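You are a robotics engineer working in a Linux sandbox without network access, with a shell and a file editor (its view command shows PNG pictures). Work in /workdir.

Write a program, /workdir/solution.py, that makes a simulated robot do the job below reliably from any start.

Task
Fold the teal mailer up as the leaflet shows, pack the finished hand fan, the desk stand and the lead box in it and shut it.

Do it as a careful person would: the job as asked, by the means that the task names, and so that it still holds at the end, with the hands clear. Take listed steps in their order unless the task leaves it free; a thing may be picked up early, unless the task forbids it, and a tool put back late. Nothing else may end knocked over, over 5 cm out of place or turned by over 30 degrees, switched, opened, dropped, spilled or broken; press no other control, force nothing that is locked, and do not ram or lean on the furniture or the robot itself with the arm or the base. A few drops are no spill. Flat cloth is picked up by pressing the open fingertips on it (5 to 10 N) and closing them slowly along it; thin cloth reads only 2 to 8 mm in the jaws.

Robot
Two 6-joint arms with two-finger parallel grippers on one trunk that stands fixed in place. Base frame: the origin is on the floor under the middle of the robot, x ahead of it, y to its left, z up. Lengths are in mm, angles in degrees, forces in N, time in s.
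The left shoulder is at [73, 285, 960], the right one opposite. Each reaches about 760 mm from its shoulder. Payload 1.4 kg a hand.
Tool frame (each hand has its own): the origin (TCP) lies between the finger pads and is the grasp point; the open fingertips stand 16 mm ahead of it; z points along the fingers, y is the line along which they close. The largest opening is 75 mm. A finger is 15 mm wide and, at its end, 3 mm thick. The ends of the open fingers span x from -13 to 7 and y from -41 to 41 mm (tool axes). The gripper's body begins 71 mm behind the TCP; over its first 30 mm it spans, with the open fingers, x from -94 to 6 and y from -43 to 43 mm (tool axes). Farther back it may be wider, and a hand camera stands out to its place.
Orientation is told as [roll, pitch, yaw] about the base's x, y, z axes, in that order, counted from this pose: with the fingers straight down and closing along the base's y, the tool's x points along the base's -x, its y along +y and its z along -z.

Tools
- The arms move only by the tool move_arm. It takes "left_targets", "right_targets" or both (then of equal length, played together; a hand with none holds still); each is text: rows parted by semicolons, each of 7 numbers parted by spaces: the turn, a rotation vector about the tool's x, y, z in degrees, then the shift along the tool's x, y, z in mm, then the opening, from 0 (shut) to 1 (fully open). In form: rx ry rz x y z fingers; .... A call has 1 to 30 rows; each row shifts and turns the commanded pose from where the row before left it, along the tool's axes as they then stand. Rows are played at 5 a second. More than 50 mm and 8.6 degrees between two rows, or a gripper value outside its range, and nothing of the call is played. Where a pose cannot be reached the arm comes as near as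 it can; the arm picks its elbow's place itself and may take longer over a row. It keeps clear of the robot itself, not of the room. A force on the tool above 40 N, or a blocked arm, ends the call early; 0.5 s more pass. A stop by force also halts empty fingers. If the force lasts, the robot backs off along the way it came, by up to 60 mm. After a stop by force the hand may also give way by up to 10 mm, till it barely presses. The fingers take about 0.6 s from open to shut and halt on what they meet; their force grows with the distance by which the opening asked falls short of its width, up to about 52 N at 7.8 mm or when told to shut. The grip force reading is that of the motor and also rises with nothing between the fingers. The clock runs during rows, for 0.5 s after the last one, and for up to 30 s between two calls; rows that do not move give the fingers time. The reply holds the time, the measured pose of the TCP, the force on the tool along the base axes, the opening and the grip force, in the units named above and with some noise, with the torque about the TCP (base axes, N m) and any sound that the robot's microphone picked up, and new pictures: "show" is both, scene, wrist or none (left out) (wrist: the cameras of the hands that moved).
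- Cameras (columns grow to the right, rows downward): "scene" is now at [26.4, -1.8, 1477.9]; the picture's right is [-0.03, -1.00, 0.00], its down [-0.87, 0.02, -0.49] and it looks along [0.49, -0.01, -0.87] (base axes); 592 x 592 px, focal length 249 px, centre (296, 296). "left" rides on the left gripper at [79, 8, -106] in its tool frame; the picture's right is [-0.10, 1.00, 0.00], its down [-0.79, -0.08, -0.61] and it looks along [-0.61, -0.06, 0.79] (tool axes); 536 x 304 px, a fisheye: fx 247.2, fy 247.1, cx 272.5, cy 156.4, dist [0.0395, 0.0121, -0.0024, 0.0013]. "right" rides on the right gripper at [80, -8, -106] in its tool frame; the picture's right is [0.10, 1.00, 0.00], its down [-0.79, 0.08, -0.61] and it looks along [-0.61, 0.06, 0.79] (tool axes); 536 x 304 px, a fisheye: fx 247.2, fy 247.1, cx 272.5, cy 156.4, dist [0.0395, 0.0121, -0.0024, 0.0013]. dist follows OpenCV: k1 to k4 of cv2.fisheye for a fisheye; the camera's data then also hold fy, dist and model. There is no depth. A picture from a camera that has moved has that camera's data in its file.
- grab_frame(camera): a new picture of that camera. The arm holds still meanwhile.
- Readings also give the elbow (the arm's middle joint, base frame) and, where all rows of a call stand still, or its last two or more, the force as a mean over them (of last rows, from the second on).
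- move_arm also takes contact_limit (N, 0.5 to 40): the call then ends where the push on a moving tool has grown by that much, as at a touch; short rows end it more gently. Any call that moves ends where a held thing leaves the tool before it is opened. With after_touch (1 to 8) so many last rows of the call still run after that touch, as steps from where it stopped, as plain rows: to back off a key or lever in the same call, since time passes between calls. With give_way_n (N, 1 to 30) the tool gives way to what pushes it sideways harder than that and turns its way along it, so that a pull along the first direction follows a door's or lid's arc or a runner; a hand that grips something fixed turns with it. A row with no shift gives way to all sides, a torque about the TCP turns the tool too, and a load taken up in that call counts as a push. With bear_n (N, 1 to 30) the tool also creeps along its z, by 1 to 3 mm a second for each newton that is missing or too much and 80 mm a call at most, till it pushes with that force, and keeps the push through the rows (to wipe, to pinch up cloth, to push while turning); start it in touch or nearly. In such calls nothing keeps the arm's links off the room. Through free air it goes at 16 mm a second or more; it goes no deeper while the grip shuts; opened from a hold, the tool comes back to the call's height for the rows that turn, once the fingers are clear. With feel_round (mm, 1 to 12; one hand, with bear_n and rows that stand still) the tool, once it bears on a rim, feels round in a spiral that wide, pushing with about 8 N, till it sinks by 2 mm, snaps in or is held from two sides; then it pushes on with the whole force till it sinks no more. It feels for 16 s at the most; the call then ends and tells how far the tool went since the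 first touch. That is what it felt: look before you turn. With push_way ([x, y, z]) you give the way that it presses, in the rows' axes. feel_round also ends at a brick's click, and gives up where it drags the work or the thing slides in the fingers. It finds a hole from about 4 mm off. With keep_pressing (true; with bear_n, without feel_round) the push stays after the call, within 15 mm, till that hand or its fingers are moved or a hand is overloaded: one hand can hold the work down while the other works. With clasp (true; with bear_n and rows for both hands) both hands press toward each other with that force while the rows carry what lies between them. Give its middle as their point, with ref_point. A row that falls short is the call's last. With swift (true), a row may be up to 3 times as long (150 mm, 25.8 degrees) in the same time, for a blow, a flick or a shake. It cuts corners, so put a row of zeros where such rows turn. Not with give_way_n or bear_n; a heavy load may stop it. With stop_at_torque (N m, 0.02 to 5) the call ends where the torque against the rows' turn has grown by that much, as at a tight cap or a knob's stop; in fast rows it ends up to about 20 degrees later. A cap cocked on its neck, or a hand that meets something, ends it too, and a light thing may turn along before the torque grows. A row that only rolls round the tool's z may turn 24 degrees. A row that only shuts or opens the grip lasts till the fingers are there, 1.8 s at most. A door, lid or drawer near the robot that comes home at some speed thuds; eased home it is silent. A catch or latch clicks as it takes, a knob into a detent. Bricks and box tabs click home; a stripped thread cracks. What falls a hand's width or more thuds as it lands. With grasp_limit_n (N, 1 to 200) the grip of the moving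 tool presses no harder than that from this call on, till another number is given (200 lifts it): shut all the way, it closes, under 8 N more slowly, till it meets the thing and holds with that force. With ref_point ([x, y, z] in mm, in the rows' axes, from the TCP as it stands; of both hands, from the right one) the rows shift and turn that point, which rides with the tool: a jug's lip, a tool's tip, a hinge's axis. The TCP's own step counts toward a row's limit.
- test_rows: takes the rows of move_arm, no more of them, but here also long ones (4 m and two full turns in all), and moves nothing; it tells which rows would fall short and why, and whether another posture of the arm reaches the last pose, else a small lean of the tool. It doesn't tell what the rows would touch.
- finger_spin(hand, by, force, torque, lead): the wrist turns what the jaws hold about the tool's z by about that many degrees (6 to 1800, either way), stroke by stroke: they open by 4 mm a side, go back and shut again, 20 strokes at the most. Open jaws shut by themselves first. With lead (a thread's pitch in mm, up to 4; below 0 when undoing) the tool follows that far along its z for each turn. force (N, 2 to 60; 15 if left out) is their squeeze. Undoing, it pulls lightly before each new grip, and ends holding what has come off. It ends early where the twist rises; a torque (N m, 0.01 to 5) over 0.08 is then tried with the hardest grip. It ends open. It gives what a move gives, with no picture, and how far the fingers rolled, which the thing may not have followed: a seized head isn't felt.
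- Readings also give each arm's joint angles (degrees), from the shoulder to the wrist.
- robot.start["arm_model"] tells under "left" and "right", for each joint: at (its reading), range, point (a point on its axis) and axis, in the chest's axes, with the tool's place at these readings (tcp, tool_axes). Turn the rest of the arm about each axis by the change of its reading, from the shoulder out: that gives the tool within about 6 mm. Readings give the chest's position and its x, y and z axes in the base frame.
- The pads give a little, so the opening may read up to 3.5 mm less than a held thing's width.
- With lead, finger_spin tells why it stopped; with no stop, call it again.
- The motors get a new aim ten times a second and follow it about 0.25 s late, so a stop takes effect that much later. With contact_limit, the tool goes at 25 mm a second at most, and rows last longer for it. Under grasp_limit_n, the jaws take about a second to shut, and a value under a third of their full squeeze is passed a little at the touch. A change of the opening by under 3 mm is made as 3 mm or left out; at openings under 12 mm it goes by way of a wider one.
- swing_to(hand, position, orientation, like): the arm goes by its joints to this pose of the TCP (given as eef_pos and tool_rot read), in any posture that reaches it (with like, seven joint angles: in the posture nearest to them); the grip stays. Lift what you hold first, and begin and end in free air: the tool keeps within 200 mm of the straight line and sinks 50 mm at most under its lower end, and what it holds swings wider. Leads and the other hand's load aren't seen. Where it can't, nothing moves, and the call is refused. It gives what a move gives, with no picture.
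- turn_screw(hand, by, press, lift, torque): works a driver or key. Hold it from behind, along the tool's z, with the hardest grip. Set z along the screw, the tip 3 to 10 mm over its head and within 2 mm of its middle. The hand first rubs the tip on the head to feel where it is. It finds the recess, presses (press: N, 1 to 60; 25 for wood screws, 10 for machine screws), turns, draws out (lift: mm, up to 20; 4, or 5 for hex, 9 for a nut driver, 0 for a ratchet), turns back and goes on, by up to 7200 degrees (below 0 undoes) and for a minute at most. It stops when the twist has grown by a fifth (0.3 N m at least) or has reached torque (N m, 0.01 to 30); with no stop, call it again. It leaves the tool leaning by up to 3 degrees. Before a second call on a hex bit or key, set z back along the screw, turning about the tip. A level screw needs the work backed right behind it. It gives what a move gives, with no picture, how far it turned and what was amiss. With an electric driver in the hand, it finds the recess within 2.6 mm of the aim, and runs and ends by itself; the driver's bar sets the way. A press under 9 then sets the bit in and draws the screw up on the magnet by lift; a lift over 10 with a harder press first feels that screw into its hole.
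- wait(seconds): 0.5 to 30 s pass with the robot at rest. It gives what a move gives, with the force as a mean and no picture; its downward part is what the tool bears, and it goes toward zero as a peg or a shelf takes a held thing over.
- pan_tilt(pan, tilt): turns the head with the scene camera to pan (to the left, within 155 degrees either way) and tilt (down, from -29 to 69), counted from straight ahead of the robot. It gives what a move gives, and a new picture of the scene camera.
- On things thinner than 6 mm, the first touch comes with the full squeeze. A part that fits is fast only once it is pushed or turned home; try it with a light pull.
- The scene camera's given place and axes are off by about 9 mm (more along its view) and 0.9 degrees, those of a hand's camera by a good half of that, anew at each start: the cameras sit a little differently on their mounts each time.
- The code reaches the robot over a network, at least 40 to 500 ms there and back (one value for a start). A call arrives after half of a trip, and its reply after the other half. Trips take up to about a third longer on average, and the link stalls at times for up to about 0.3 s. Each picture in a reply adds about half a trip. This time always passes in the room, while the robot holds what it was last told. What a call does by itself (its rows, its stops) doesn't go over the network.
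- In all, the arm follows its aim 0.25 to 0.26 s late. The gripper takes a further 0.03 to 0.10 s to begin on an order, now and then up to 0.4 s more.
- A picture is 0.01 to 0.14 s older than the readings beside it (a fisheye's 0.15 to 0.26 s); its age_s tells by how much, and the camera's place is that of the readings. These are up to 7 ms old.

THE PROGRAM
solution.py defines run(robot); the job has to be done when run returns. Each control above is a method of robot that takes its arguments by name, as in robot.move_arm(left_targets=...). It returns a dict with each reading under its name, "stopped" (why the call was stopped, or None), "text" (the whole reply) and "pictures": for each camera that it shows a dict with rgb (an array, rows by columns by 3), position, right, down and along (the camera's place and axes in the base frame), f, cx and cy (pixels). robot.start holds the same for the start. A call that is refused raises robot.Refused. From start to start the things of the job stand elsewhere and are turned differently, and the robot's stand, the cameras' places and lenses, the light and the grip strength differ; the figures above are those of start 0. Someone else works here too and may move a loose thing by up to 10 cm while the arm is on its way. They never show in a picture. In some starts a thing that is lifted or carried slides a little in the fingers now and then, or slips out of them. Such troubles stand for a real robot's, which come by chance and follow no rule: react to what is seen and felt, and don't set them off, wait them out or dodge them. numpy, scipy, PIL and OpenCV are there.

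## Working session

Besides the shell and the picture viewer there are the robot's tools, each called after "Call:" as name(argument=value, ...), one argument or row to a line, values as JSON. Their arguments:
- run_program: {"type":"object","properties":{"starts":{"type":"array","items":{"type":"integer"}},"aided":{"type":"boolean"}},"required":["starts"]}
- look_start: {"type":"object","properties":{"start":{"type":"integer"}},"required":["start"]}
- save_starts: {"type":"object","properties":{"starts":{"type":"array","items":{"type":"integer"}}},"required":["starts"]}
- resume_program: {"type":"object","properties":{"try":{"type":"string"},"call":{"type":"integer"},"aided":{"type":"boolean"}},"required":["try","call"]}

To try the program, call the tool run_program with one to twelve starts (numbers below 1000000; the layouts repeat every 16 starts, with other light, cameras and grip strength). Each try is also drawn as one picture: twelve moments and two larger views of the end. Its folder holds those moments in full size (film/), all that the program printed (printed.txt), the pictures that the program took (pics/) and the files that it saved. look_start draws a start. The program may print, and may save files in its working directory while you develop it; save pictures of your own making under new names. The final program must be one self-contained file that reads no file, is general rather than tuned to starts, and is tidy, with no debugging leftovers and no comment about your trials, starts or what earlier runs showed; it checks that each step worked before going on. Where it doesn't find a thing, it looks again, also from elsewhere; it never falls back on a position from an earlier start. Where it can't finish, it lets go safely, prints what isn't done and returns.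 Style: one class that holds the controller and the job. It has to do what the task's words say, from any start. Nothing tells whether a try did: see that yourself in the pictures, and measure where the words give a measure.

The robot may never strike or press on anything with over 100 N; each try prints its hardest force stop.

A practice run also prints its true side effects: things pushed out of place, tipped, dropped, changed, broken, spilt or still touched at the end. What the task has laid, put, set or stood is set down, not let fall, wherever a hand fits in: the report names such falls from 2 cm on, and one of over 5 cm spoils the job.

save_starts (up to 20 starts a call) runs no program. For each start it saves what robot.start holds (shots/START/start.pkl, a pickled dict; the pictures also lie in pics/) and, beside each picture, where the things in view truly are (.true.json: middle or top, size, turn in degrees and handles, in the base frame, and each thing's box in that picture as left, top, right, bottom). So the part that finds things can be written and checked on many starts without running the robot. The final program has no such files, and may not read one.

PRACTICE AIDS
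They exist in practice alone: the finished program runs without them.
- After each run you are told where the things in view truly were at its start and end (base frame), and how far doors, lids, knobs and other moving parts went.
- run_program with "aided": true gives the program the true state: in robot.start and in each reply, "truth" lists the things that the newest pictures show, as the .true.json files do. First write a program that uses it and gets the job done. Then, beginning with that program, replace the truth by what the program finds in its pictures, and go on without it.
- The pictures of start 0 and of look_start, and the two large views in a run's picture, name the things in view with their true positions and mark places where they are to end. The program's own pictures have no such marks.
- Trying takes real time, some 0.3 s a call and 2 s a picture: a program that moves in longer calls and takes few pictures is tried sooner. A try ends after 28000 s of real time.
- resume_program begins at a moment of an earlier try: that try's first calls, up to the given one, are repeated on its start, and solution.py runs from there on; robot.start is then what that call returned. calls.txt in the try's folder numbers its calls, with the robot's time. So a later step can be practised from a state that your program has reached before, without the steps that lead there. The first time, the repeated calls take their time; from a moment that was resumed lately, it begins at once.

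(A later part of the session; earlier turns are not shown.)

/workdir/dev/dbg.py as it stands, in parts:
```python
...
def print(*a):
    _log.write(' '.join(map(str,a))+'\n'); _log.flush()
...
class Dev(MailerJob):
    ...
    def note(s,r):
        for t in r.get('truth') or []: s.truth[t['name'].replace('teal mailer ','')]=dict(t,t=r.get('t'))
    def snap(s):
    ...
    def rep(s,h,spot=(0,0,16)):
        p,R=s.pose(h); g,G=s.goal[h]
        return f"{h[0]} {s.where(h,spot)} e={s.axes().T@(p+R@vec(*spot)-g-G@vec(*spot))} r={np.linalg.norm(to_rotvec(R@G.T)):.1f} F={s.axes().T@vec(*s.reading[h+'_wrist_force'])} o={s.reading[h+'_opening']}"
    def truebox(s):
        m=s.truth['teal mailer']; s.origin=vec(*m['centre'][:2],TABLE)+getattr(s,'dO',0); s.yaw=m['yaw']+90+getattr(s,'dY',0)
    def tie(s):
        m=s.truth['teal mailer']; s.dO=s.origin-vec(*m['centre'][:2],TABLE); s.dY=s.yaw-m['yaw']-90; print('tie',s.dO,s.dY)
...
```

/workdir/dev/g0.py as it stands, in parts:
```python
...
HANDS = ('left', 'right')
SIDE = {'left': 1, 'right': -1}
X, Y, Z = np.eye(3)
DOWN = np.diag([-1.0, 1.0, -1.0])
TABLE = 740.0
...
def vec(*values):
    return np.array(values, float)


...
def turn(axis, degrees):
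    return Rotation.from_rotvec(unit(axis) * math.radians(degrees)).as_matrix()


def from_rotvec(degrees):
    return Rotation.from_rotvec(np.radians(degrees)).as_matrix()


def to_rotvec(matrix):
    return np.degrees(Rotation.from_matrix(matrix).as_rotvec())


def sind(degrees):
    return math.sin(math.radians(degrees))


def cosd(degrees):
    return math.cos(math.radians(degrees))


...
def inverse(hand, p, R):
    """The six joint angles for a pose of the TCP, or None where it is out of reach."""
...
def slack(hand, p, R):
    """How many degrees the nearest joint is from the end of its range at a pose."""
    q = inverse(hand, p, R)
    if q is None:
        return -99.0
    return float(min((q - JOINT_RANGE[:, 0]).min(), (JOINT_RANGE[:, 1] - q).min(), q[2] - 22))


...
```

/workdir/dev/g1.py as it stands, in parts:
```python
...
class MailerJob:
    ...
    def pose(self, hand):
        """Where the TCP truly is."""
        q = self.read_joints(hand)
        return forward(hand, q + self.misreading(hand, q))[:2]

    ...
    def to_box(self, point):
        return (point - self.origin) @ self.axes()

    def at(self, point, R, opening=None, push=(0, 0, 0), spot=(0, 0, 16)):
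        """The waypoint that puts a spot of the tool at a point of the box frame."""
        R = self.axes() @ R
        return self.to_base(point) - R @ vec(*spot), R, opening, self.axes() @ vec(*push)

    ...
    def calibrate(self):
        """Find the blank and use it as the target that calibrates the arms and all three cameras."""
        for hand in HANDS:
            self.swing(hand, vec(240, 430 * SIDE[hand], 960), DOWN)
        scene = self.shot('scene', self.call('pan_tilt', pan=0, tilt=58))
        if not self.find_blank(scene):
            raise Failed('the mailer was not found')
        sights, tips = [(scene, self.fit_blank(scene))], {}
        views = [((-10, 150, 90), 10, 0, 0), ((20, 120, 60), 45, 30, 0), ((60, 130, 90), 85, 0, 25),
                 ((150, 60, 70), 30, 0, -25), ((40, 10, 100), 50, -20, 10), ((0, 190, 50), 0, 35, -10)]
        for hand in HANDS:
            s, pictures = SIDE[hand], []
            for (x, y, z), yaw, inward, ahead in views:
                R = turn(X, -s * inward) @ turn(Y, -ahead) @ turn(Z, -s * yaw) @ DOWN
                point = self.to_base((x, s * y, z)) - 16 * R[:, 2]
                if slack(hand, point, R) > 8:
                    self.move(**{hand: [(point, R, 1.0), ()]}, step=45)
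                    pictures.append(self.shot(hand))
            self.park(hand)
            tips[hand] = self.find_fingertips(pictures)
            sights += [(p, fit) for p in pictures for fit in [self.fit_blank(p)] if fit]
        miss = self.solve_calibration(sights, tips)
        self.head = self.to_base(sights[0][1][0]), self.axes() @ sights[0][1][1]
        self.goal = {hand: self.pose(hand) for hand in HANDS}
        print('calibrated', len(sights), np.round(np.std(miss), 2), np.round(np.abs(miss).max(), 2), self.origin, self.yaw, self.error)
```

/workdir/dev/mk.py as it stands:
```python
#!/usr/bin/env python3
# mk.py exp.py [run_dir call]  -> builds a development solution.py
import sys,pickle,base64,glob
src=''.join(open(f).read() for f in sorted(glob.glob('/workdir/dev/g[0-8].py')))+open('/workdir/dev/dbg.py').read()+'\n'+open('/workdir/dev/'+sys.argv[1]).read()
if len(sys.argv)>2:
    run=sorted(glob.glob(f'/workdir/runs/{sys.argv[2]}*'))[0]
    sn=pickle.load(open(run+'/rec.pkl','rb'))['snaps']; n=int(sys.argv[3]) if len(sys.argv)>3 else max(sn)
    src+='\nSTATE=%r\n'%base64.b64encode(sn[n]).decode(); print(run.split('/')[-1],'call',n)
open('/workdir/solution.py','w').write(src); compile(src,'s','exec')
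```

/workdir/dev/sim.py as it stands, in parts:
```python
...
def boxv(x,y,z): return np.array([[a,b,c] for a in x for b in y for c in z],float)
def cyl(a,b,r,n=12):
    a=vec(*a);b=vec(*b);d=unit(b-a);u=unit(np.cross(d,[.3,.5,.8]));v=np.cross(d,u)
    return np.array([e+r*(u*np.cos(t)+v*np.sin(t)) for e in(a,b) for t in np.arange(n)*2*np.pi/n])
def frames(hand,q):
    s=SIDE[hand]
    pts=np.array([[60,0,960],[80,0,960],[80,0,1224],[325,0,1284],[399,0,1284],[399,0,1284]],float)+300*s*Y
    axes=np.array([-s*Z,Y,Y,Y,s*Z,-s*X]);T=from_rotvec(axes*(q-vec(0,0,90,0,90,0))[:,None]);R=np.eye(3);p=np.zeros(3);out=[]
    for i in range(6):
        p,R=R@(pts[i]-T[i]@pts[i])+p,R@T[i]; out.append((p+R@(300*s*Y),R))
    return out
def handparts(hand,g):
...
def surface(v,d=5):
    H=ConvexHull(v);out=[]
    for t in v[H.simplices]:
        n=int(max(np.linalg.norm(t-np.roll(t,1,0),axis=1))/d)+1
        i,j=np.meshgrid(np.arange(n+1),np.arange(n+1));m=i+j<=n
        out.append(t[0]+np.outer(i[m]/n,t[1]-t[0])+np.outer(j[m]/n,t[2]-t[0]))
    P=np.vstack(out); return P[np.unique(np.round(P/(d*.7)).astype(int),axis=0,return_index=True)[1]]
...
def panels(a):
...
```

View /workdir/view/a.png

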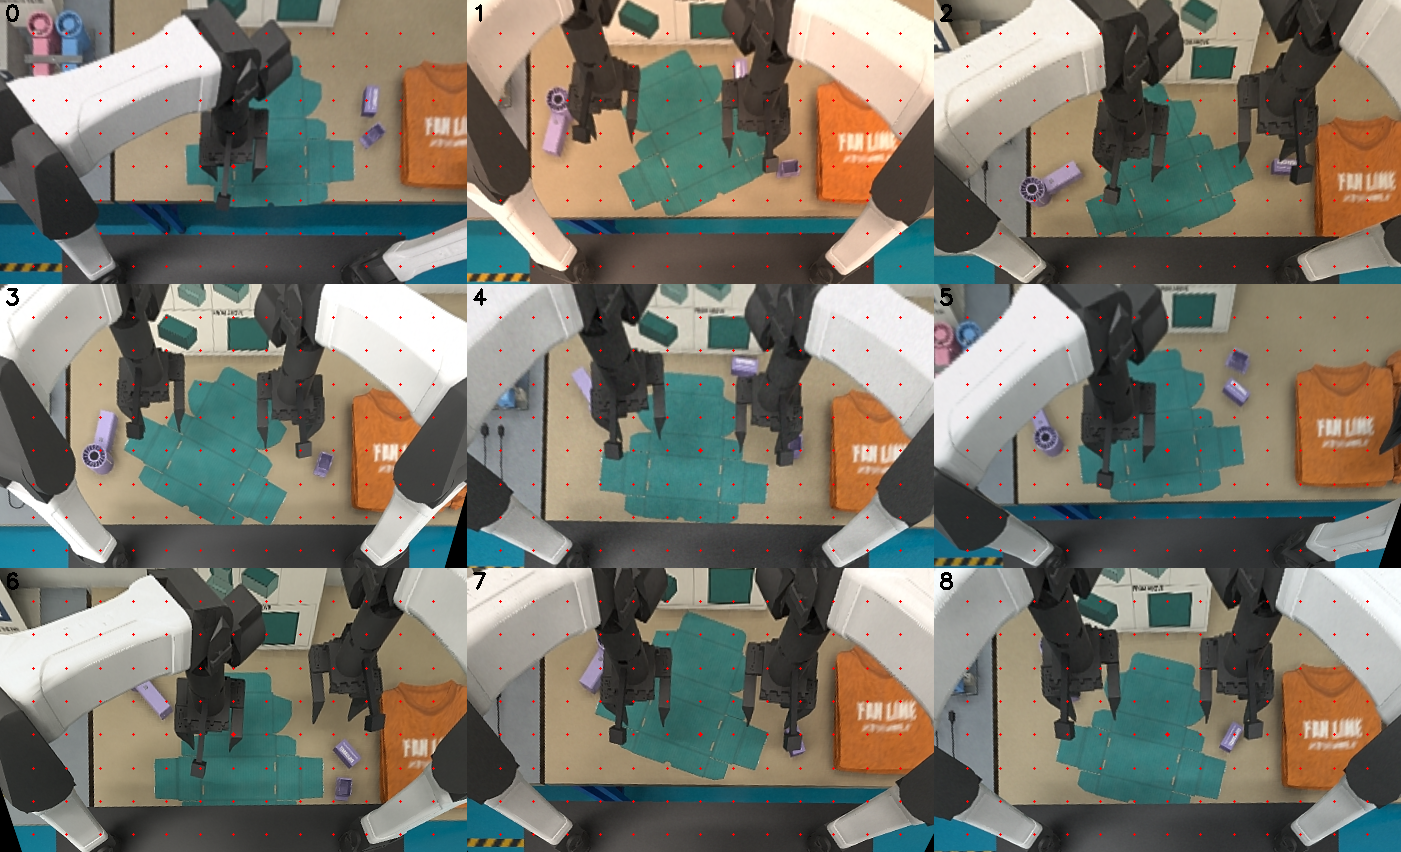

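View /workdir/view/b.png

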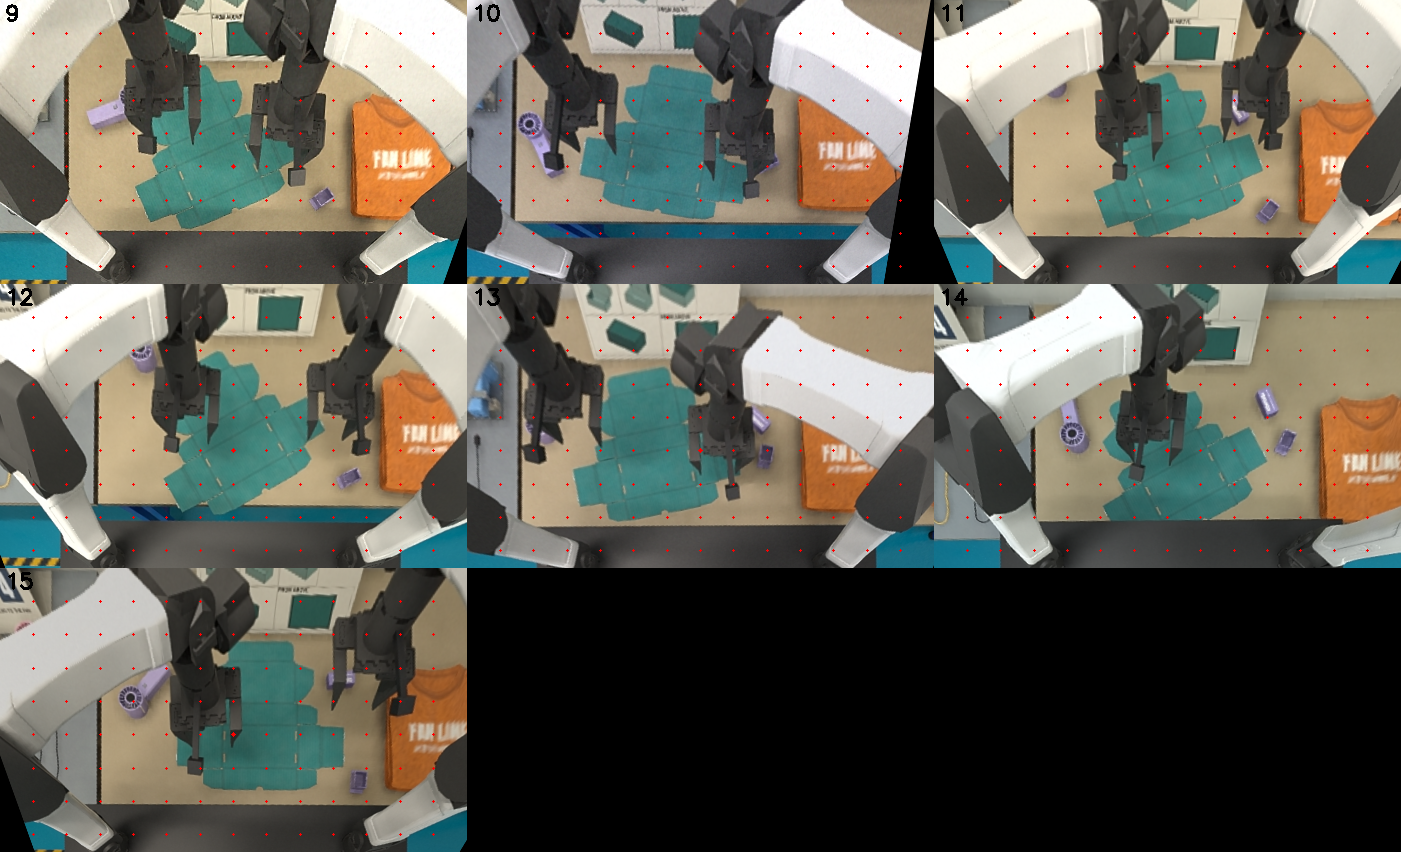

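```bash
cd /workdir
cat > dev/cl.py <<'EOF'
exec(open('/workdir/dev/sim.py').read())
import functools
M=np.diag([1.,-1,1])
def G(hand,out=0,near=0,yaw=0):
    R=from_rotvec(vec(-out,-near,0))@turn(Z,-yaw)@DOWN
    return R if hand=='left' else M@R@M
@functools.lru_cache(None)
def hsurf(hand,g):
    P={k:surface(v,4 if k[0]=='f' else 7) for k,v in handparts(hand,g).items()}
    return np.vstack(list(P.values())),np.concatenate([[k]*len(v) for k,v in P.items()])
LK={'m5':(3,surface(cyl((399,0,1284+33),(399,0,1284+98),30),10)),'l4':(3,surface(np.vstack([cyl((325,-33,1284),(325,33,1284),32),boxv((360,375),(-25,25),(1284,1284+70))]),10)),
 'fore':(2,surface(np.vstack([boxv((130,),(-33,33),(1248,1320)),boxv((300,),(-27,27),(1258,1312))]),14))}
def cloud(hand,p,R,g):
    P,N=hsurf(hand,round(g,1)); P=[P@R.T+p]; N=[N]; q=inverse(hand,p,R)
    if q is not None:
        F=frames(hand,q)
        for k,(i,v) in LK.items(): P.append(v@F[i][1].T+F[i][0]); N.append([k]*len(v))
    return np.vstack(P),np.concatenate(N)
@functools.lru_cache(64)
def _ptree(items,skip):
    P={k:surface(v,4) for k,v in panels(dict(items)).items() if k not in skip}
    return cKDTree(np.vstack(list(P.values()))),np.concatenate([[k]*len(v) for k,v in P.items()])
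def ptree(a,skip=()): return _ptree(tuple(sorted(a.items())),tuple(skip))
def HP(hand,pt,o,g=0,spot=(0,0,16),box=(350,0,0)):
    "pt and spot are given for the left hand and mirrored for the right"
    m=vec(1,SIDE[hand],1); A=turn(Z,box[2]); R=A@G(hand,*o)
    return vec(box[0],box[1],TABLE)+A@(vec(*pt)*m)-R@(vec(*spot)*m),R,g
def clear(hand,pose,a,skip=(),box=(350,0,0),tip=0):
    P,N=cloud(hand,*pose); P=(P-vec(box[0],box[1],TABLE))@turn(Z,box[2]); T,L=ptree(a,skip)
    if tip:
        z=((P@turn(Z,box[2]).T+vec(box[0],box[1],TABLE))-pose[0])@pose[1][:,2]; k=(z<16-tip)|~np.char.startswith(N,'f'); k|=N=='fore'; P,N=P[k],N[k]
    d,i=T.query(P,distance_upper_bound=60); j=d.argmin(); body=~np.isin(N,('f+','f-'))
    return (round(min(d[j],60),1),N[j],L[i[j]] if d[j]<60 else '-',round(P[body,2].min()))
def arms(L,R):
    A,NA=cloud('left',*L); B,NB=cloud('right',*R); d,i=cKDTree(A).query(B,distance_upper_bound=120); j=d.argmin()
    return (round(min(d[j],120)),NA[i[j]] if d[j]<120 else '-',NB[j])
BOXES=[(x,y,w) for x in (310,400) for y in (-40,50) for w in (-8,8)]
def sl(hand,pt,o,g=0,spot=(0,0,16),boxes=BOXES):
    out=[]
    for b in boxes:
        p,R,_=HP(hand,pt,o,g,spot,b); w=p-166.3*R[:,2]-44*R[:,0]
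        out.append(min(slack(hand,p,R),(np.hypot(max(w[0],0),max(abs(w[1])-90,0))-115)/3))
    return round(min(out))
EOF
cat > /tmp/h1.py <<'EOF'
exec(open('/workdir/dev/cl.py').read())
a=dict(bw=143); res=[]
for X0 in (-50,-30):
  for Y0 in (60,80,100):
    best=[]
    for out in (45,55,62):
      for near in (-10,5,20,35):
        for yaw in (-60,-30,0,90,120,150,170):
            o=(out,near,yaw); s=sl('left',(X0,Y0,3),o)
            if s<4: continue
            c=clear('left',HP('left',(X0,Y0,3),o),a,('base','fw','lfe','low','lwt','liw'))
            if c[3]>8: best.append((c[0],o,s,c[1:]))
    print(X0,Y0,sorted(best)[::-1][:3])
EOF
time python3 /tmp/h1.py | sed 's/np.float64//g;s/np.str_//g'
```

```text
-50 60 [((0.4), (45, 20, -30), 5, (('plate'), ('lid'), 13)), ((0.4), (45, 5, 120), 5, (('block'), ('tf'), 28)), ((0.4), (45, -10, 0), 32, (('f+root'), ('bw'), 10))]
-50 80 [((0.4), (55, 5, 0), 16, (('plate'), ('lbe'), 13)), ((0.3), (45, 5, 0), 16, (('plate'), ('llw'), 25)), ((0.3), (45, -10, 90), 22, (('f-root'), ('llw'), 15))]
-50 100 [((0.3), (55, 5, 0), 16, (('f-root'), ('llw'), 13)), ((0.3), (45, 5, 90), 6, (('f+'), ('llw'), 18)), ((0.3), (45, 5, 0), 16, (('f-root'), ('llw'), 25))]
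-30 60 [((0.3), (55, 5, 0), 20, (('f-'), ('lid'), 13)), ((0.3), (45, 20, 90), 4, (('f+'), ('lid'), 13)), ((0.3), (45, 5, 0), 22, (('f+root'), ('lid'), 25))]
-30 80 [((0.4), (45, 20, 0), 8, (('f+root'), ('llw'), 25)), ((0.3), (55, 20, 0), 4, (('f-root'), ('llw'), 9)), ((0.3), (45, 20, -30), 7, (('plate'), ('llw'), 13))]
-30 100 [((0.3), (55, 5, 0), 21, (('f+root'), ('lbe'), 13)), ((0.3), (45, 20, 0), 7, (('plate'), ('llw'), 25)), ((0.2), (45, 20, -30), 7, (('plate'), ('llw'), 13))]
real	0m10.500s
user	0m10.060s
sys	0m0.177s
```

```bash
cd /workdir && cat > /tmp/h1.py <<'EOF'
exec(open('/workdir/dev/cl.py').read())
SK=('base','fw','lfe','low','lwt','liw')
for X0,Y0 in ((-45,0),(-45,60),(-45,100),(-40,140),(0,140),(0,170),(-100,60),(-100,140)):
    best=[]
    for out in (15,30,45,55):
      for near in (-10,5,20,35):
        for yaw in (-60,-30,0,60,90,120,150):
            o=(out,near,yaw); s=sl('left',(X0,Y0,3),o,boxes=[(x,y,0) for x in (330,390) for y in (-20,30)])
            if s<4: continue
            p=HP('left',(X0,Y0,3),o)
            for b in range(95,150,6):
                c=clear('left',p,dict(bw=b),SK)
                if c[0]<5 or c[3]<8: break
            best.append((b-6,s,o,c[1:3]))
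    print(X0,Y0,sorted(best)[::-1][:3])
EOF
time python3 /tmp/h1.py | sed 's/np.float64//g;s/np.str_//g'
```

```text
-45 0 [(131, 15, (30, 35, 120), (('m5'), ('tf'))), (131, 15, (15, 35, 120), (('cam'), ('llw'))), (125, 21, (30, 35, 90), (('m5'), ('tf')))]
-45 60 [(131, 15, (15, 35, 120), (('m5'), ('tf'))), (131, 9, (30, 35, 120), (('m5'), ('tf'))), (131, 6, (30, 35, -60), (('plate'), ('llw')))]
-45 100 [(131, 4, (15, 35, -60), (('plate'), ('llw'))), (125, 16, (45, 20, -30), (('plate'), ('llw'))), (125, 15, (45, 5, 120), (('plate'), ('llw')))]
-40 140 [(143, 33, (55, 5, 0), (('f-root'), ('lbe'))), (143, 32, (45, 5, 0), (('f-'), ('llw'))), (143, 18, (55, 20, 0), (('f-'), ('llw')))]
0 140 [(143, 24, (30, 20, -60), (('f-'), ('lbe'))), (143, 14, (45, 35, -30), (('f-'), ('lbe'))), (137, 27, (55, 20, 0), (('f-'), ('lbe')))]
0 170 [(143, 44, (30, 5, 0), (('f-'), ('lbe'))), (143, 43, (45, 5, 0), (('f-'), ('lbe'))), (143, 43, (30, 5, -30), (('f-'), ('lbe')))]
-100 60 [(143, 10, (15, 20, 120), (('plate'), ('lid'))), (143, 7, (30, 20, 120), (('plate'), ('tf'))), (137, 17, (15, 20, 90), (('motor'), ('tf')))]
-100 140 [(143, 18, (55, 5, 0), (('f-root'), ('llw'))), (143, 18, (45, 5, 0), (('f-root'), ('llw'))), (143, 18, (30, 5, -30), (('plate'), ('llw')))]
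real	5m0.569s
user	5m0.157s
sys	0m0.113s
```

```bash
cd /workdir && cat > dev/g2.py <<'EOF'

    # ------------------------------------------------------------------ hand poses in the box frame

    def way(self, hand, point, lean, opening=None, push=(0, 0, 0), spot=TIP):
        """A waypoint that is told as for the left hand, and mirrored for the right one.

        The lean is (outward, toward the robot, camera turned outward); the spot of the tool
        comes to the point.
        """
        mirror = vec(1, SIDE[hand], 1)
        R = from_rotvec(vec(-lean[0], -lean[1], 0)) @ turn(Z, -lean[2]) @ DOWN
        return self.at(mirror * point, R * mirror * mirror[:, None], opening, mirror * push, mirror * spot)

    def go(self, hand, *points, **options):
        return self.move(**{hand: [self.way(hand, *point) for point in points]}, **options)

    def hold(self, hand, point, lean, force=26):
        """Press the box's floor down with the shut fingertips."""
        x, y = point
        self.go(hand, ((x - 40, y + 120, 130), lean, 0), ((x - 10, y + 20, 95), lean), ((x, y, 20), lean), step=40)
        self.go(hand, ((x, y, 3), lean, 0, (0, 0, -4)), ((x, y, 3), lean, 0, (0, 0, -force)), step=8)
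        self.held = hand, (x, y), lean

    def let_go(self):
        hand, (x, y), lean = self.held
        self.go(hand, ((x, y, 3), lean), ((x - 10, y + 20, 95), lean), ((x - 40, y + 120, 130), lean), step=35)
        self.held = None

    def raise_edge(self, hand, hinge, outward, length, lean, force, angle, spot):
        """Lift a flat panel by friction: the pad of an open finger presses on its cut edge."""
        hinge, outward = vec(*hinge), vec(*outward)

        def point(a, beyond=0.0, high=0.0):
            return hinge + (length + beyond) * (outward * cosd(a) + Z * sind(a)) + Z * high

        self.go(hand, (point(0, 12, 90), lean, 1, (0, 0, 0), spot), (point(0, 10, 14), lean, 1, (0, 0, 0), spot), step=40)
        self.settle(hand)
        self.go(hand, (point(0, 9), lean, 1, (0, 0, -2), spot), (point(0), lean, 1, -3 * outward - Z, spot),
                (point(0), lean, 1, -force * outward, spot), step=5)
        self.note_step('edge', hand, spot)
        self.go(hand, *[(point(a), lean, 1, -force * np.interp(a, (10, 60), (1, 0.5)) * outward, spot)
                        for a in np.arange(5, angle + 1, 5)], step=8)
        self.note_step('raised', hand, spot)
        return point

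    def raise_back_wall(self, hand):
        self.hold(OTHER[hand], (-35, 0), (20, 35, 115))
        point = self.raise_edge(hand, (92, 109.8, 0), Y, 60.2, (6, 0, 0), 5, 70, OUTER_TIP)
        self.call('wait', seconds=2)
        self.go(hand, (point(70, 0, 0) + 25 * Y, (6, 0, 0), 1, (0, 0, 0), OUTER_TIP), ((100, 200, 70), (20, 0, 0), 1),
                ((100, 200, 60), (40, 0, 0), 0), ((105, 195, 8), (55, 0, 0), 0), step=35)
        self.note_step('ear', hand)
        self.mark('bw-ear')
        self.settle(hand)
        spot = (7, -3, 16)

        def point(a, y, force):
            radial, normal = vec(cosd(a), 0, sind(a)), vec(-sind(a), 0, cosd(a))
            lean = np.interp(a, (45, 90, 143), (55, 48, 35)), np.interp(a, (0, 45, 90, 143), (0, -5, -5, 0)), 0
            return vec(64, y, 1.5) + 48 * radial - 1.5 * normal, lean, 0, force * normal, spot

        self.go(hand, ((105, 124, 8), (55, 0, 0), 0, (0, -2, 0), spot), step=12)
        self.note_step('under', hand, spot)
        for part in ((15, 30), (45, 60), (75, 90), (105, 120), (135, 143)):
            self.go(hand, *[point(a, np.interp(a, (10, 45), (120, 92)), 2 + a / 30) for a in part], step=10)
            self.note_step(f'bw {part[-1]}', hand, spot)
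        self.go(hand, (*point(143, 92, 0)[:3], (-6, 0, -14), spot))
        self.call('wait', seconds=5)
        self.note_step('pressed', hand, spot)
        self.go(hand, *[point(a, 92, 0) for a in (143, 120, 95, 70)], point(65, 200, 0), ((60, 270, 80), (30, 0, 0)),
                ((-60, 270, 130), (20, 0, 30)))
        self.let_go()
        self.note_step('back wall', hand)

    def raise_front_wall(self, hand):
        self.go(hand, ((-130, 200, 130), (28, 0, 90), 1), step=40)
        self.hold(OTHER[hand], (28, 70), (26, 12, 90))
        lean, spot = (28, 3, 90), (7, 37.5, 16)
        self.raise_edge(hand, (-64, 60, 0), -X, 64.3, lean, 9, 60, spot)

        def point(a, radius, force):
            radial, normal = vec(-cosd(a), 0, sind(a)), vec(sind(a), 0, cosd(a))
            return vec(-64, 60, 1.5) + radius * radial - 1.5 * normal, lean, 1, force * normal, spot

        for part in (((70, 58), (80, 50), (90, 46)), ((110, 46), (130, 46), (143, 46))):
            self.go(hand, *[point(a, r, 2 + a / 30) for a, r in part], step=10)
            self.note_step(f'fw {part[-1]}', hand, spot)
        self.go(hand, (*point(143, 46, 0)[:3], (6, 0, -14), spot))
        self.call('wait', seconds=5)
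        self.note_step('pressed', hand, spot)
        self.go(hand, *[point(a, 46, 0) for a in (143, 120, 95, 70)], ((-85, 70, 110), lean, 1, (0, 0, 0), spot),
                ((-90, 220, 130), lean))
        self.note_step('front wall', hand)
EOF
python3 - <<'EOF'
s=open('/workdir/dev/g0.py').read()
s=s.replace("""X, Y, Z = np.eye(3)
""","""OTHER = {'left': 'right', 'right': 'left'}
X, Y, Z = np.eye(3)
TIP, OUTER_TIP = (0, 0, 16), (0, 37.5, 16)                   # spots of the left tool
""")
open('/workdir/dev/g0.py','w').write(s)
s=open('/workdir/dev/dbg.py').read()
s=s.replace("""    def truebox(s):""","""    def note_step(s,tag,hand,spot=(0,0,16),cam=None):
        s.call('grab_frame',camera='scene'); n=s.ncall
        if cam or getattr(s,'wrist',0): s.call('grab_frame',camera=hand)
        m=s.truth['teal mailer']; short=lambda n:''.join(w[0] for w in n.split()).replace('llw','lwing').replace('rlw','rwing')
        t=s.reading['t']
        print(f"[{n} {t:.0f}s] {tag}:",s.rep(hand,vec(*spot)*vec(1,SIDE[hand],1)),'| box',*(int(v) for v in m['centre']),int(m['yaw']+90),m['tilt'],' '.join(f"{short(k)}={v['now']:.0f}" for k,v in sorted(s.truth.items()) if 'now' in v and v['n']>=n and abs(v['now'])>=2))
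    def truebox(s):""")
s=s.replace("dict(t,t=r.get('t'))","dict(t,t=r.get('t'),n=s.ncall+1)")
open('/workdir/dev/dbg.py','w').write(s)
EOF
cat > dev/plan.py <<'EOF'
exec(open('/workdir/dev/cl.py').read())
class Plan(MailerJob):
    "checks the waypoints of the stages offline"
    def __init__(s,box=(350,0,0)):
        s.origin,s.yaw,s.box=vec(box[0],box[1],TABLE),box[2],box
        s.goal={h:(vec(240,430*SIDE[h],960),DOWN) for h in HANDS}; s.opening={h:1 for h in HANDS}; s.a={}; s.skip=('base',); s.worst={}; s.verbose=0; s.poses=[]; s.held=None
        s.angle=s.a
    def call(s,*a,**k): return {'stopped':None}
    def settle(s,*a,**k): pass
    def mark(s,t): pass
    def pose(s,h): return s.goal[h]
    def move(s,left=None,right=None,**k):
        W={h:w for h,w in (('left',left),('right',right)) if w}
        for i in range(max(map(len,W.values()))):
            old=dict(s.goal)
            for h,w in W.items():
                p=(*w[min(i,len(w)-1)],None,None,None,None)[:4]
                s.goal[h]=tuple(o if n is None else n for o,n in zip(s.goal[h],p)); s.opening[h]=s.opening[h] if p[2] is None else p[2]
            n=int(max(np.linalg.norm(s.goal[h][0]-old[h][0]) for h in W)/40)+1
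            for t in np.linspace(0,1,n+1)[1:]:
                P={h:(old[h][0]+t*(s.goal[h][0]-old[h][0]),old[h][1]@from_rotvec(t*to_rotvec(old[h][1].T@s.goal[h][1])),s.opening[h]) for h in HANDS}
                s.check(P,W)
            s.poses.append((dict(s.a),P))
        return {'stopped':None}
    def check(s,P,W):
        def up(k,v):
            if k not in s.worst or v[0]<s.worst[k][0]: s.worst[k]=v
        up('arms',arms(P['left'],P['right']))
        for h in W:
            p,R,g=P[h]; w=p-166.3*R[:,2]-44*R[:,0]; at=tuple(int(v) for v in s.to_box(p+16*R[:,2]))
            up('slack',(round(slack(h,p,R)),h[0],at)); up('trunk',(round(np.hypot(max(w[0],0),max(abs(w[1])-90,0))),h[0]))
            c=clear(h,P[h],s.a,s.skip,s.box); up('box',(*c[:3],h[0],at)); up('low',(c[3],h[0]))
    def note_step(s,tag,hand=None,spot=None,cam=None):
        if s.worst: print(f'{tag:12s}',str(s.worst).replace('np.float64','').replace('np.str_','').replace("'",'').replace('(','').replace(')',''))
        s.worst={}
        if hasattr(s,'hook'): s.hook(tag)
EOF
cat > /tmp/p1.py <<'EOF'
exec(open('/workdir/dev/plan.py').read())
for box in ((324,43,-4),(400,-40,5)):
    s=Plan(box); print(box); s.skip=('base','rbe','bw','lid','tf','rlw','llw','lbe')
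    s.raise_back_wall('right'); s.a.update(bw=84); s.skip=('base','fw','lfe','rfe'); s.raise_front_wall('right')
for a in (15,30,45,60,90,120,143):
    r=vec(cosd(a),0,sind(a));n=vec(-sind(a),0,cosd(a)); o=(np.interp(a,(45,90,143),(55,48,35)),np.interp(a,(0,45,90,143),(0,-5,-5,0)),0)
    print(a,clear('right',HP('right',vec(64,np.interp(a,(10,45),(120,92)),1.5)+48*r-1.5*n,o,0,(7,-3,16)),dict(bw=a),('bw','rbe')),clear('left',HP('left',(-35,0,3),(20,35,115)),dict(bw=a),('base',)))
EOF
time python3 /tmp/p1.py | sed 's/np.float64//g;s/np.str_//g'
```

```text
(324, 43, -4)
edge         {arms: 111, plate, cam, slack: 9, l, -75, 120, 130, trunk: 157, l, box: 11.0, f-, fw, l, -34, 0, 3, low: 27, l}
raised       {arms: 97, m5, cam, slack: 36, r, 92, -97, 58, trunk: 450, r, box: 19.7, f-, row, r, 92, -132, 9, low: 42, r}
ear          {arms: 111, m5, cam, slack: 33, r, 105, -195, 8, trunk: 450, r, box: 36.6, f+, row, r, 105, -195, 8, low: 18, r}
under        {arms: 120, -, f+, slack: 34, r, 108, -160, 6, trunk: 485, r, box: 35.9, f-, row, r, 108, -160, 6, low: 15, r}
bw 30        {arms: 120, -, f+, slack: 34, r, 113, -105, 21, trunk: 490, r, box: 44.2, f-, row, r, 113, -105, 21, low: 17, r}
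bw 60        {arms: 120, -, f+, slack: 34, r, 105, -93, 31, trunk: 475, r, box: 45.2, f-, row, r, 96, -93, 39, low: 34, r}
bw 90        {arms: 120, -, f+, slack: 39, r, 84, -93, 44, trunk: 450, r, box: 45.2, f-, row, r, 84, -93, 44, low: 53, r}
bw 120       {arms: 112, plate, cam, slack: 46, r, 59, -93, 45, trunk: 416, r, box: 40.2, f-, row, r, 48, -94, 41, low: 62, r}
bw 143       {arms: 93, plate, cam, slack: 55, r, 38, -94, 34, trunk: 394, r, box: 30.5, f-, row, r, 33, -94, 29, low: 55, r}
pressed      {arms: 93, plate, cam, slack: 56, r, 33, -94, 29, trunk: 394, r, box: 30.5, f-, row, r, 33, -94, 29, low: 55, r}
back wall    {arms: 93, plate, cam, slack: 9, l, -75, 120, 130, trunk: 157, l, box: 11.0, f-, fw, l, -34, 0, 3, low: 27, l}
edge         {arms: 67, plate, f-root, slack: 17, l, -53, 143, 129, trunk: 130, r, box: 0.6, m5, tf, l, 28, 70, 3, low: 49, l}
raised       {arms: 56, plate, f-root, slack: 31, r, -165, -53, 7, trunk: 142, r, box: 60, f+, -, r, -165, -53, 7, low: 54, r}
fw (90, 46)  {arms: 42, plate, f-root, slack: 37, r, -122, -53, 56, trunk: 185, r, box: 60, f+, -, r, -122, -53, 56, low: 96, r}
fw (143, 46) {arms: 30, plate, f-root, slack: 40, r, -87, -53, 46, trunk: 220, r, box: 59.8, f-, row, r, -65, -53, 31, low: 79, r}
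pressed      {arms: 30, plate, f-root, slack: 42, r, -65, -53, 31, trunk: 242, r, box: 59.8, f-, row, r, -65, -53, 31, low: 79, r}
front wall   {arms: 30, plate, f-root, slack: 28, r, -96, -188, 126, trunk: 184, r, box: 59.8, f-, row, r, -65, -53, 31, low: 79, r}
(400, -40, 5)
edge         {arms: 111, plate, cam, slack: 13, r, 92, -144, 93, trunk: 192, l, box: 11.0, f-, fw, l, -35, 0, 3, low: 27, l}
raised       {arms: 98, m5, cam, slack: 17, r, 92, -93, 60, trunk: 548, r, box: 19.7, f-, row, r, 92, -132, 9, low: 42, r}
ear          {arms: 113, m5, cam, slack: -99, r, 105, -195, 8, trunk: 553, r, box: 36.6, f+, row, r, 105, -195, 8, low: 18, r}
under        {arms: 120, -, f+, slack: -99, r, 108, -160, 6, trunk: 616, r, box: 35.9, f-, row, r, 108, -160, 6, low: 15, r}
bw 30        {arms: 120, -, f+, slack: -99, r, 117, -117, 9, trunk: 617, r, box: 44.2, f-, row, r, 113, -105, 21, low: 17, r}
bw 60        {arms: 120, -, f+, slack: -99, r, 105, -93, 31, trunk: 599, r, box: 45.2, f-, row, r, 96, -93, 39, low: 34, r}
bw 90        {arms: 120, -, f+, slack: 21, r, 84, -93, 44, trunk: 574, r, box: 45.2, f-, row, r, 84, -93, 44, low: 53, r}
bw 120       {arms: 112, plate, cam, slack: 32, r, 59, -93, 45, trunk: 539, r, box: 40.2, f-, row, r, 48, -94, 41, low: 62, r}
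bw 143       {arms: 93, plate, cam, slack: 44, r, 38, -94, 34, trunk: 514, r, box: 30.5, f-, row, r, 33, -94, 29, low: 55, r}
pressed      {arms: 93, plate, cam, slack: 47, r, 33, -94, 29, trunk: 514, r, box: 30.5, f-, row, r, 33, -94, 29, low: 55, r}
back wall    {arms: 93, plate, cam, slack: -99, r, 91, -165, 42, trunk: 192, l, box: 11.0, f-, fw, l, -35, 0, 3, low: 27, l}
edge         {arms: 67, plate, f-root, slack: 21, r, -174, -53, 1, trunk: 231, r, box: 7.0, m5, tf, l, 27, 70, 3, low: 49, l}
raised       {arms: 56, plate, f-root, slack: 23, r, -165, -53, 7, trunk: 243, r, box: 60, f+, -, r, -165, -53, 7, low: 54, r}
fw (90, 46)  {arms: 42, plate, f-root, slack: 36, r, -122, -53, 56, trunk: 283, r, box: 60, f+, -, r, -122, -53, 56, low: 96, r}
fw (143, 46) {arms: 30, plate, f-root, slack: 43, r, -87, -53, 46, trunk: 318, r, box: 59.8, f-, row, r, -65, -53, 31, low: 79, r}
pressed      {arms: 30, plate, f-root, slack: 47, r, -65, -53, 31, trunk: 338, r, box: 59.8, f-, row, r, -65, -53, 31, low: 79, r}
front wall   {arms: 30, plate, f-root, slack: 20, r, -90, -220, 130, trunk: 287, r, box: 59.8, f-, row, r, -65, -53, 31, low: 79, r}
15 ((2.4), ('f-root'), ('rlw'), 17) ((11.0), ('f-'), ('fw'), 27)
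30 ((0.3), ('f+'), ('rlw'), 26) ((11.0), ('f-'), ('fw'), 27)
45 ((0.3), ('f+'), ('rlw'), 34) ((11.0), ('f-'), ('fw'), 27)
60 ((0.3), ('f+'), ('rlw'), 45) ((11.0), ('f-'), ('fw'), 27)
90 ((0.9), ('f+'), ('lid'), 58) ((11.0), ('f-'), ('fw'), 27)
120 ((8.4), ('f+'), ('lid'), 62) ((11.0), ('f-'), ('fw'), 27)
143 ((13.1), ('f+'), ('lid'), 55) ((0.1), ('m5'), ('tf'), 27)
real	0m16.318s
user	0m16.134s
sys	0m0.207s
```

```bash
cd /workdir && cat > /tmp/p2.py <<'EOF'
exec(open('/workdir/dev/cl.py').read())
for a,y in ((0,124),(15,118),(30,105),(45,95),(60,92),(90,92)):
    r=vec(cosd(a),0,sind(a));n=vec(-sind(a),0,cosd(a)); res=[]
    pt=vec(64,y,1.5)+38*r-1.5*n+Z*5*(a==0)
    for out in (50,57,63):
      for near in (0,10,20):
        for yaw in (-20,0,20):
            o=(out,near,yaw); s=sl('left',pt,o,0,(7,-3,16),[(x,y,w) for x in (320,365) for y,w in ((-30,0),(40,0))])
            if s<5: continue
            p=HP('left',pt,o,0,(7,-3,16)); c=clear('left',p,dict(bw=a),('bw','lbe','base','fw','low','lwt','liw'))
            # ear angle needed
            for e in range(0,90,8):
                if clear('left',p,dict(bw=a,lbe=e),[k for k in panels({}) if k!='lbe'],tip=14)[0]>2 and e>=0:
                    P,_=cloud('left',*p); P=P-vec(350,0,740)-vec(64,109.8,1.5); rr=P@r; nn=P@n; yy=P[:,1]; m=(rr>3)&(rr<62)&(np.hypot(nn,yy)<60)&(np.hypot(nn,yy)>12)&(yy>0)
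                    break
            e=np.degrees(np.arctan2(nn[m],yy[m])).max() if m.any() else 0
            if c[3]>10: res.append((min(c[0],12)-e/10,c[0],int(e),o,s,c[1:]))
    print(a,[r[1:] for r in sorted(res)[::-1][:4]])
EOF
time python3 /tmp/p2.py | sed "s/np.float64//g;s/np.str_//g;s/[()']//g"
```

```text
0 [26.0, 46, 50, 20, -20, 38, f-, llw, 14, 21.8, 47, 50, 0, 0, 38, f-, llw, 19, 23.8, 47, 50, 10, 0, 38, f-, llw, 21, 25.2, 48, 50, 20, 0, 39, f-, llw, 19]
15 [17.7, 43, 57, 10, 0, 31, f-, llw, 15, 20.4, 44, 57, 20, 0, 32, f-, llw, 13, 16.5, 48, 57, 10, 20, 31, f+, llw, 16, 18.8, 49, 50, 10, -20, 38, f-, llw, 11]
30 [12.0, 55, 63, 20, 0, 26, f-, llw, 12, 11.6, 60, 57, 20, -20, 32, f-root, llw, 17, 11.8, 64, 50, 20, -20, 39, f-root, llw, 29, 11.1, 65, 57, 20, 0, 33, f-, llw, 22]
45 [9.3, 60, 63, 20, -20, 26, f-root, llw, 13, 3.4, 60, 57, 20, -20, 33, f-root, llw, 25, 1.2, 60, 57, 10, -20, 31, f-root, llw, 16, 0.6, 60, 63, 20, 0, 27, f-root, llw, 21]
60 [7.5, 60, 63, 20, -20, 27, plate, llw, 19, 2.1, 60, 57, 20, -20, 33, plate, llw, 31, 0.6, 60, 57, 10, -20, 32, plate, llw, 22, 0.6, 60, 57, 0, -20, 31, plate, llw, 11]
90 [3.3, 60, 57, 0, -20, 31, f-, llw, 17, 1.3, 60, 63, 0, 0, 25, plate, llw, 34, 1.1, 60, 63, 10, -20, 25, plate, llw, 16, 1.0, 60, 63, 20, 0, 27, plate, llw, 33]
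real	0m21.345s
user	0m21.423s
sys	0m0.089s
```

```bash
cd /workdir && python3 - <<'EOF'
s=open('/workdir/dev/g2.py').read()
s=s.replace("lean = np.interp(a, (45, 90, 143), (55, 48, 35)), np.interp(a, (0, 45, 90, 143), (0, -5, -5, 0)), 0","lean = np.interp(a, (60, 90, 143), (56, 52, 35)), np.interp(a, (15, 75), (12, 0)), 0")
s=s.replace("vec(64, y, 1.5) + 48 * radial","vec(64, y, 1.5) + np.interp(a, (60, 120), (40, 48)) * radial")
s=s.replace("((105, 195, 8), (55, 0, 0), 0)","((102, 195, 8), (56, 12, 0), 0)").replace("((105, 124, 8), (55, 0, 0), 0,","((98, 124, 8), (56, 12, 0), 0,")
s=s.replace("(28, 70), (26, 12, 90)","(28, 70), (24, 20, 90)")
open('/workdir/dev/g2.py','w').write(s)
s=open('/workdir/dev/g1.py').read()
s=s.replace("""        print('calibrated', len(sights), np.round(np.std(miss), 2), np.round(np.abs(miss).max(), 2), self.origin, self.yaw, self.error)
""","""        self.debug('calibrated', len(sights), np.round(np.std(miss), 2), np.round(np.abs(miss).max(), 2), self.origin, self.yaw)
""")
open('/workdir/dev/g1.py','w').write(s)
s=open('/workdir/dev/dbg.py').read()
s=s.replace("    def truebox(s):","    def debug(s,*a): print(*a)\n    def truebox(s):")
open('/workdir/dev/dbg.py','w').write(s)
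EOF
cat > dev/e10.py <<'EOF'
def exp(s):
    s.calibrate(); s.tie(); s.mark('cal')
    s.go('right',((60,220,130),(6,0,0),1),step=40)
    s.raise_back_wall('right'); s.truebox(); s.mark('bw')
    s.raise_front_wall('right'); s.truebox(); s.mark('fw')
EOF
python3 dev/mk.py e10.py
```

```text
(no output)
```

Call:
run_program(
  starts=[4],
  aided=true,
)

```text
start 4: the program ran to its end; ended at 101 s after 62 calls; force stops 1, the hardest at 46 N; side effects: fan box is still touched; picture: runs/013_start4/film.png
truly, at the start (base frame, mm): teal mailer middle [324.0, 43.0, 741.0], turned -94.0 degrees; finished hand fan middle [546.0, 307.0, 762.0], turned 34.0 degrees; teal mailer inside top [328.0, 43.0, 743.0], turned -94.0 degrees; desk stand middle [421.0, -282.0, 753.0], turned 1.0 degrees; lead box middle [651.0, -131.0, 751.0], turned -96.0 degrees; teal mailer right wall top middle [312.0, -138.0, 741.0], turned to 0.0 degrees (shut 90.0, open 0.0); teal mailer right outer wall middle [315.0, -102.0, 741.0], turned to 0.0 degrees (shut 90.0, open 0.0); teal mailer right inner wall middle [310.0, -173.0, 741.0], turned to 0.0 degrees (shut 90.0, open 0.0); teal mailer right front ear middle [220.0, -89.0, 741.0], turned to -0.0 degrees (shut 90.0, open 0.0); teal mailer right back ear middle [410.0, -101.0, 741.0], turned to 0.0 degrees (shut 90.0, open 0.0); teal mailer left outer wall middle [333.0, 189.0, 741.0], turned to 0.0 degrees (shut 90.0, open 0.0); teal mailer left front ear middle [238.0, 188.0, 741.0], turned to -0.0 degrees (shut 90.0, open 0.0); teal mailer front wall middle [228.0, 50.0, 741.0], turned to 0.0 degrees (shut 90.0, open 0.0); teal mailer left wall top middle [335.0, 225.0, 741.0], turned to 0.0 degrees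 (shut 90.0, open 0.0); teal mailer left back ear middle [428.0, 176.0, 741.0], turned to 0.0 degrees (shut 90.0, open 0.0); teal mailer back wall middle [420.0, 37.0, 741.0], turned to -0.0 degrees (shut 90.0, open 0.0)
truly, at the end (base frame, mm): teal mailer middle [328.0, 58.0, 741.0], turned -91.0 degrees; finished hand fan middle [546.0, 307.0, 762.0], turned 34.0 degrees; teal mailer inside top [332.0, 58.0, 743.0], turned -91.0 degrees; desk stand middle [421.0, -282.0, 753.0], turned 1.0 degrees; lead box middle [651.0, -131.0, 751.0], turned -96.0 degrees; teal mailer left outer wall middle [331.0, 204.0, 742.0], turned to 0.0 degrees (shut 90.0, open 0.0); teal mailer left back ear middle [426.0, 194.0, 742.0], turned to 0.0 degrees (shut 90.0, open 0.0); teal mailer left wall top middle [332.0, 240.0, 742.0], turned to 0.0 degrees (shut 90.0, open 0.0); teal mailer back wall middle [425.0, 56.0, 742.0], turned to 0.0 degrees (shut 90.0, open 0.0); teal mailer left front ear middle [236.0, 198.0, 742.0], turned to 0.1 degrees (shut 90.0, open 0.0); teal mailer front wall middle [232.0, 60.0, 742.0], turned to 0.1 degrees (shut 90.0, open 0.0); teal mailer left inner wall middle [333.0, 275.0, 742.0], turned to -0.0 degrees (shut 90.0, open 0.0); teal mailer right front ear middle [230.0, -79.0, 742.0], turned to 0.2 degrees (shut 90.0, open 0.0); teal mailer left lid wing middle [523.0, 180.0, 742.0], turned to 0.0 degrees (shut 90.0, open 0.0); teal mailer lid middle [519.0, 54.0, 742.0], turned to -0.0 degrees (shut 90.0, open 0.0); teal mailer right inner wall middle [324.0, -159.0, 742.0], turned to -0.0 degrees (shut 90.0, open 0.0)
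truly, parts that move: teal mailer right wall top turns from 90 (shut) to 0 (open) degrees: 0 at the start, 0 to 0 on the way, 0 at the end; teal mailer right outer wall turns from 90 (shut) to 0 (open) degrees: 0 at the start, 0 to 0 on the way, -0 at the end; teal mailer right inner wall turns from 90 (shut) to 0 (open) degrees: 0 at the start, 0 to 0 on the way, -0 at the end; teal mailer right front ear turns from 90 (shut) to 0 (open) degrees: -0 at the start, -0 to 0.2 on the way, 0.2 at the end; teal mailer right back ear turns from 90 (shut) to 0 (open) degrees: 0 at the start, 0 to 1.8 on the way, 1.1 at the end; teal mailer left outer wall turns from 90 (shut) to 0 (open) degrees: 0 at the start, 0 to 0 on the way, 0 at the end; teal mailer left front ear turns from 90 (shut) to 0 (open) degrees: -0 at the start, -0 to 0.1 on the way, 0.1 at the end; teal mailer front wall turns from 90 (shut) to 0 (open) degrees: 0 at the start, 0 to 0.1 on the way, 0.1 at the end
```

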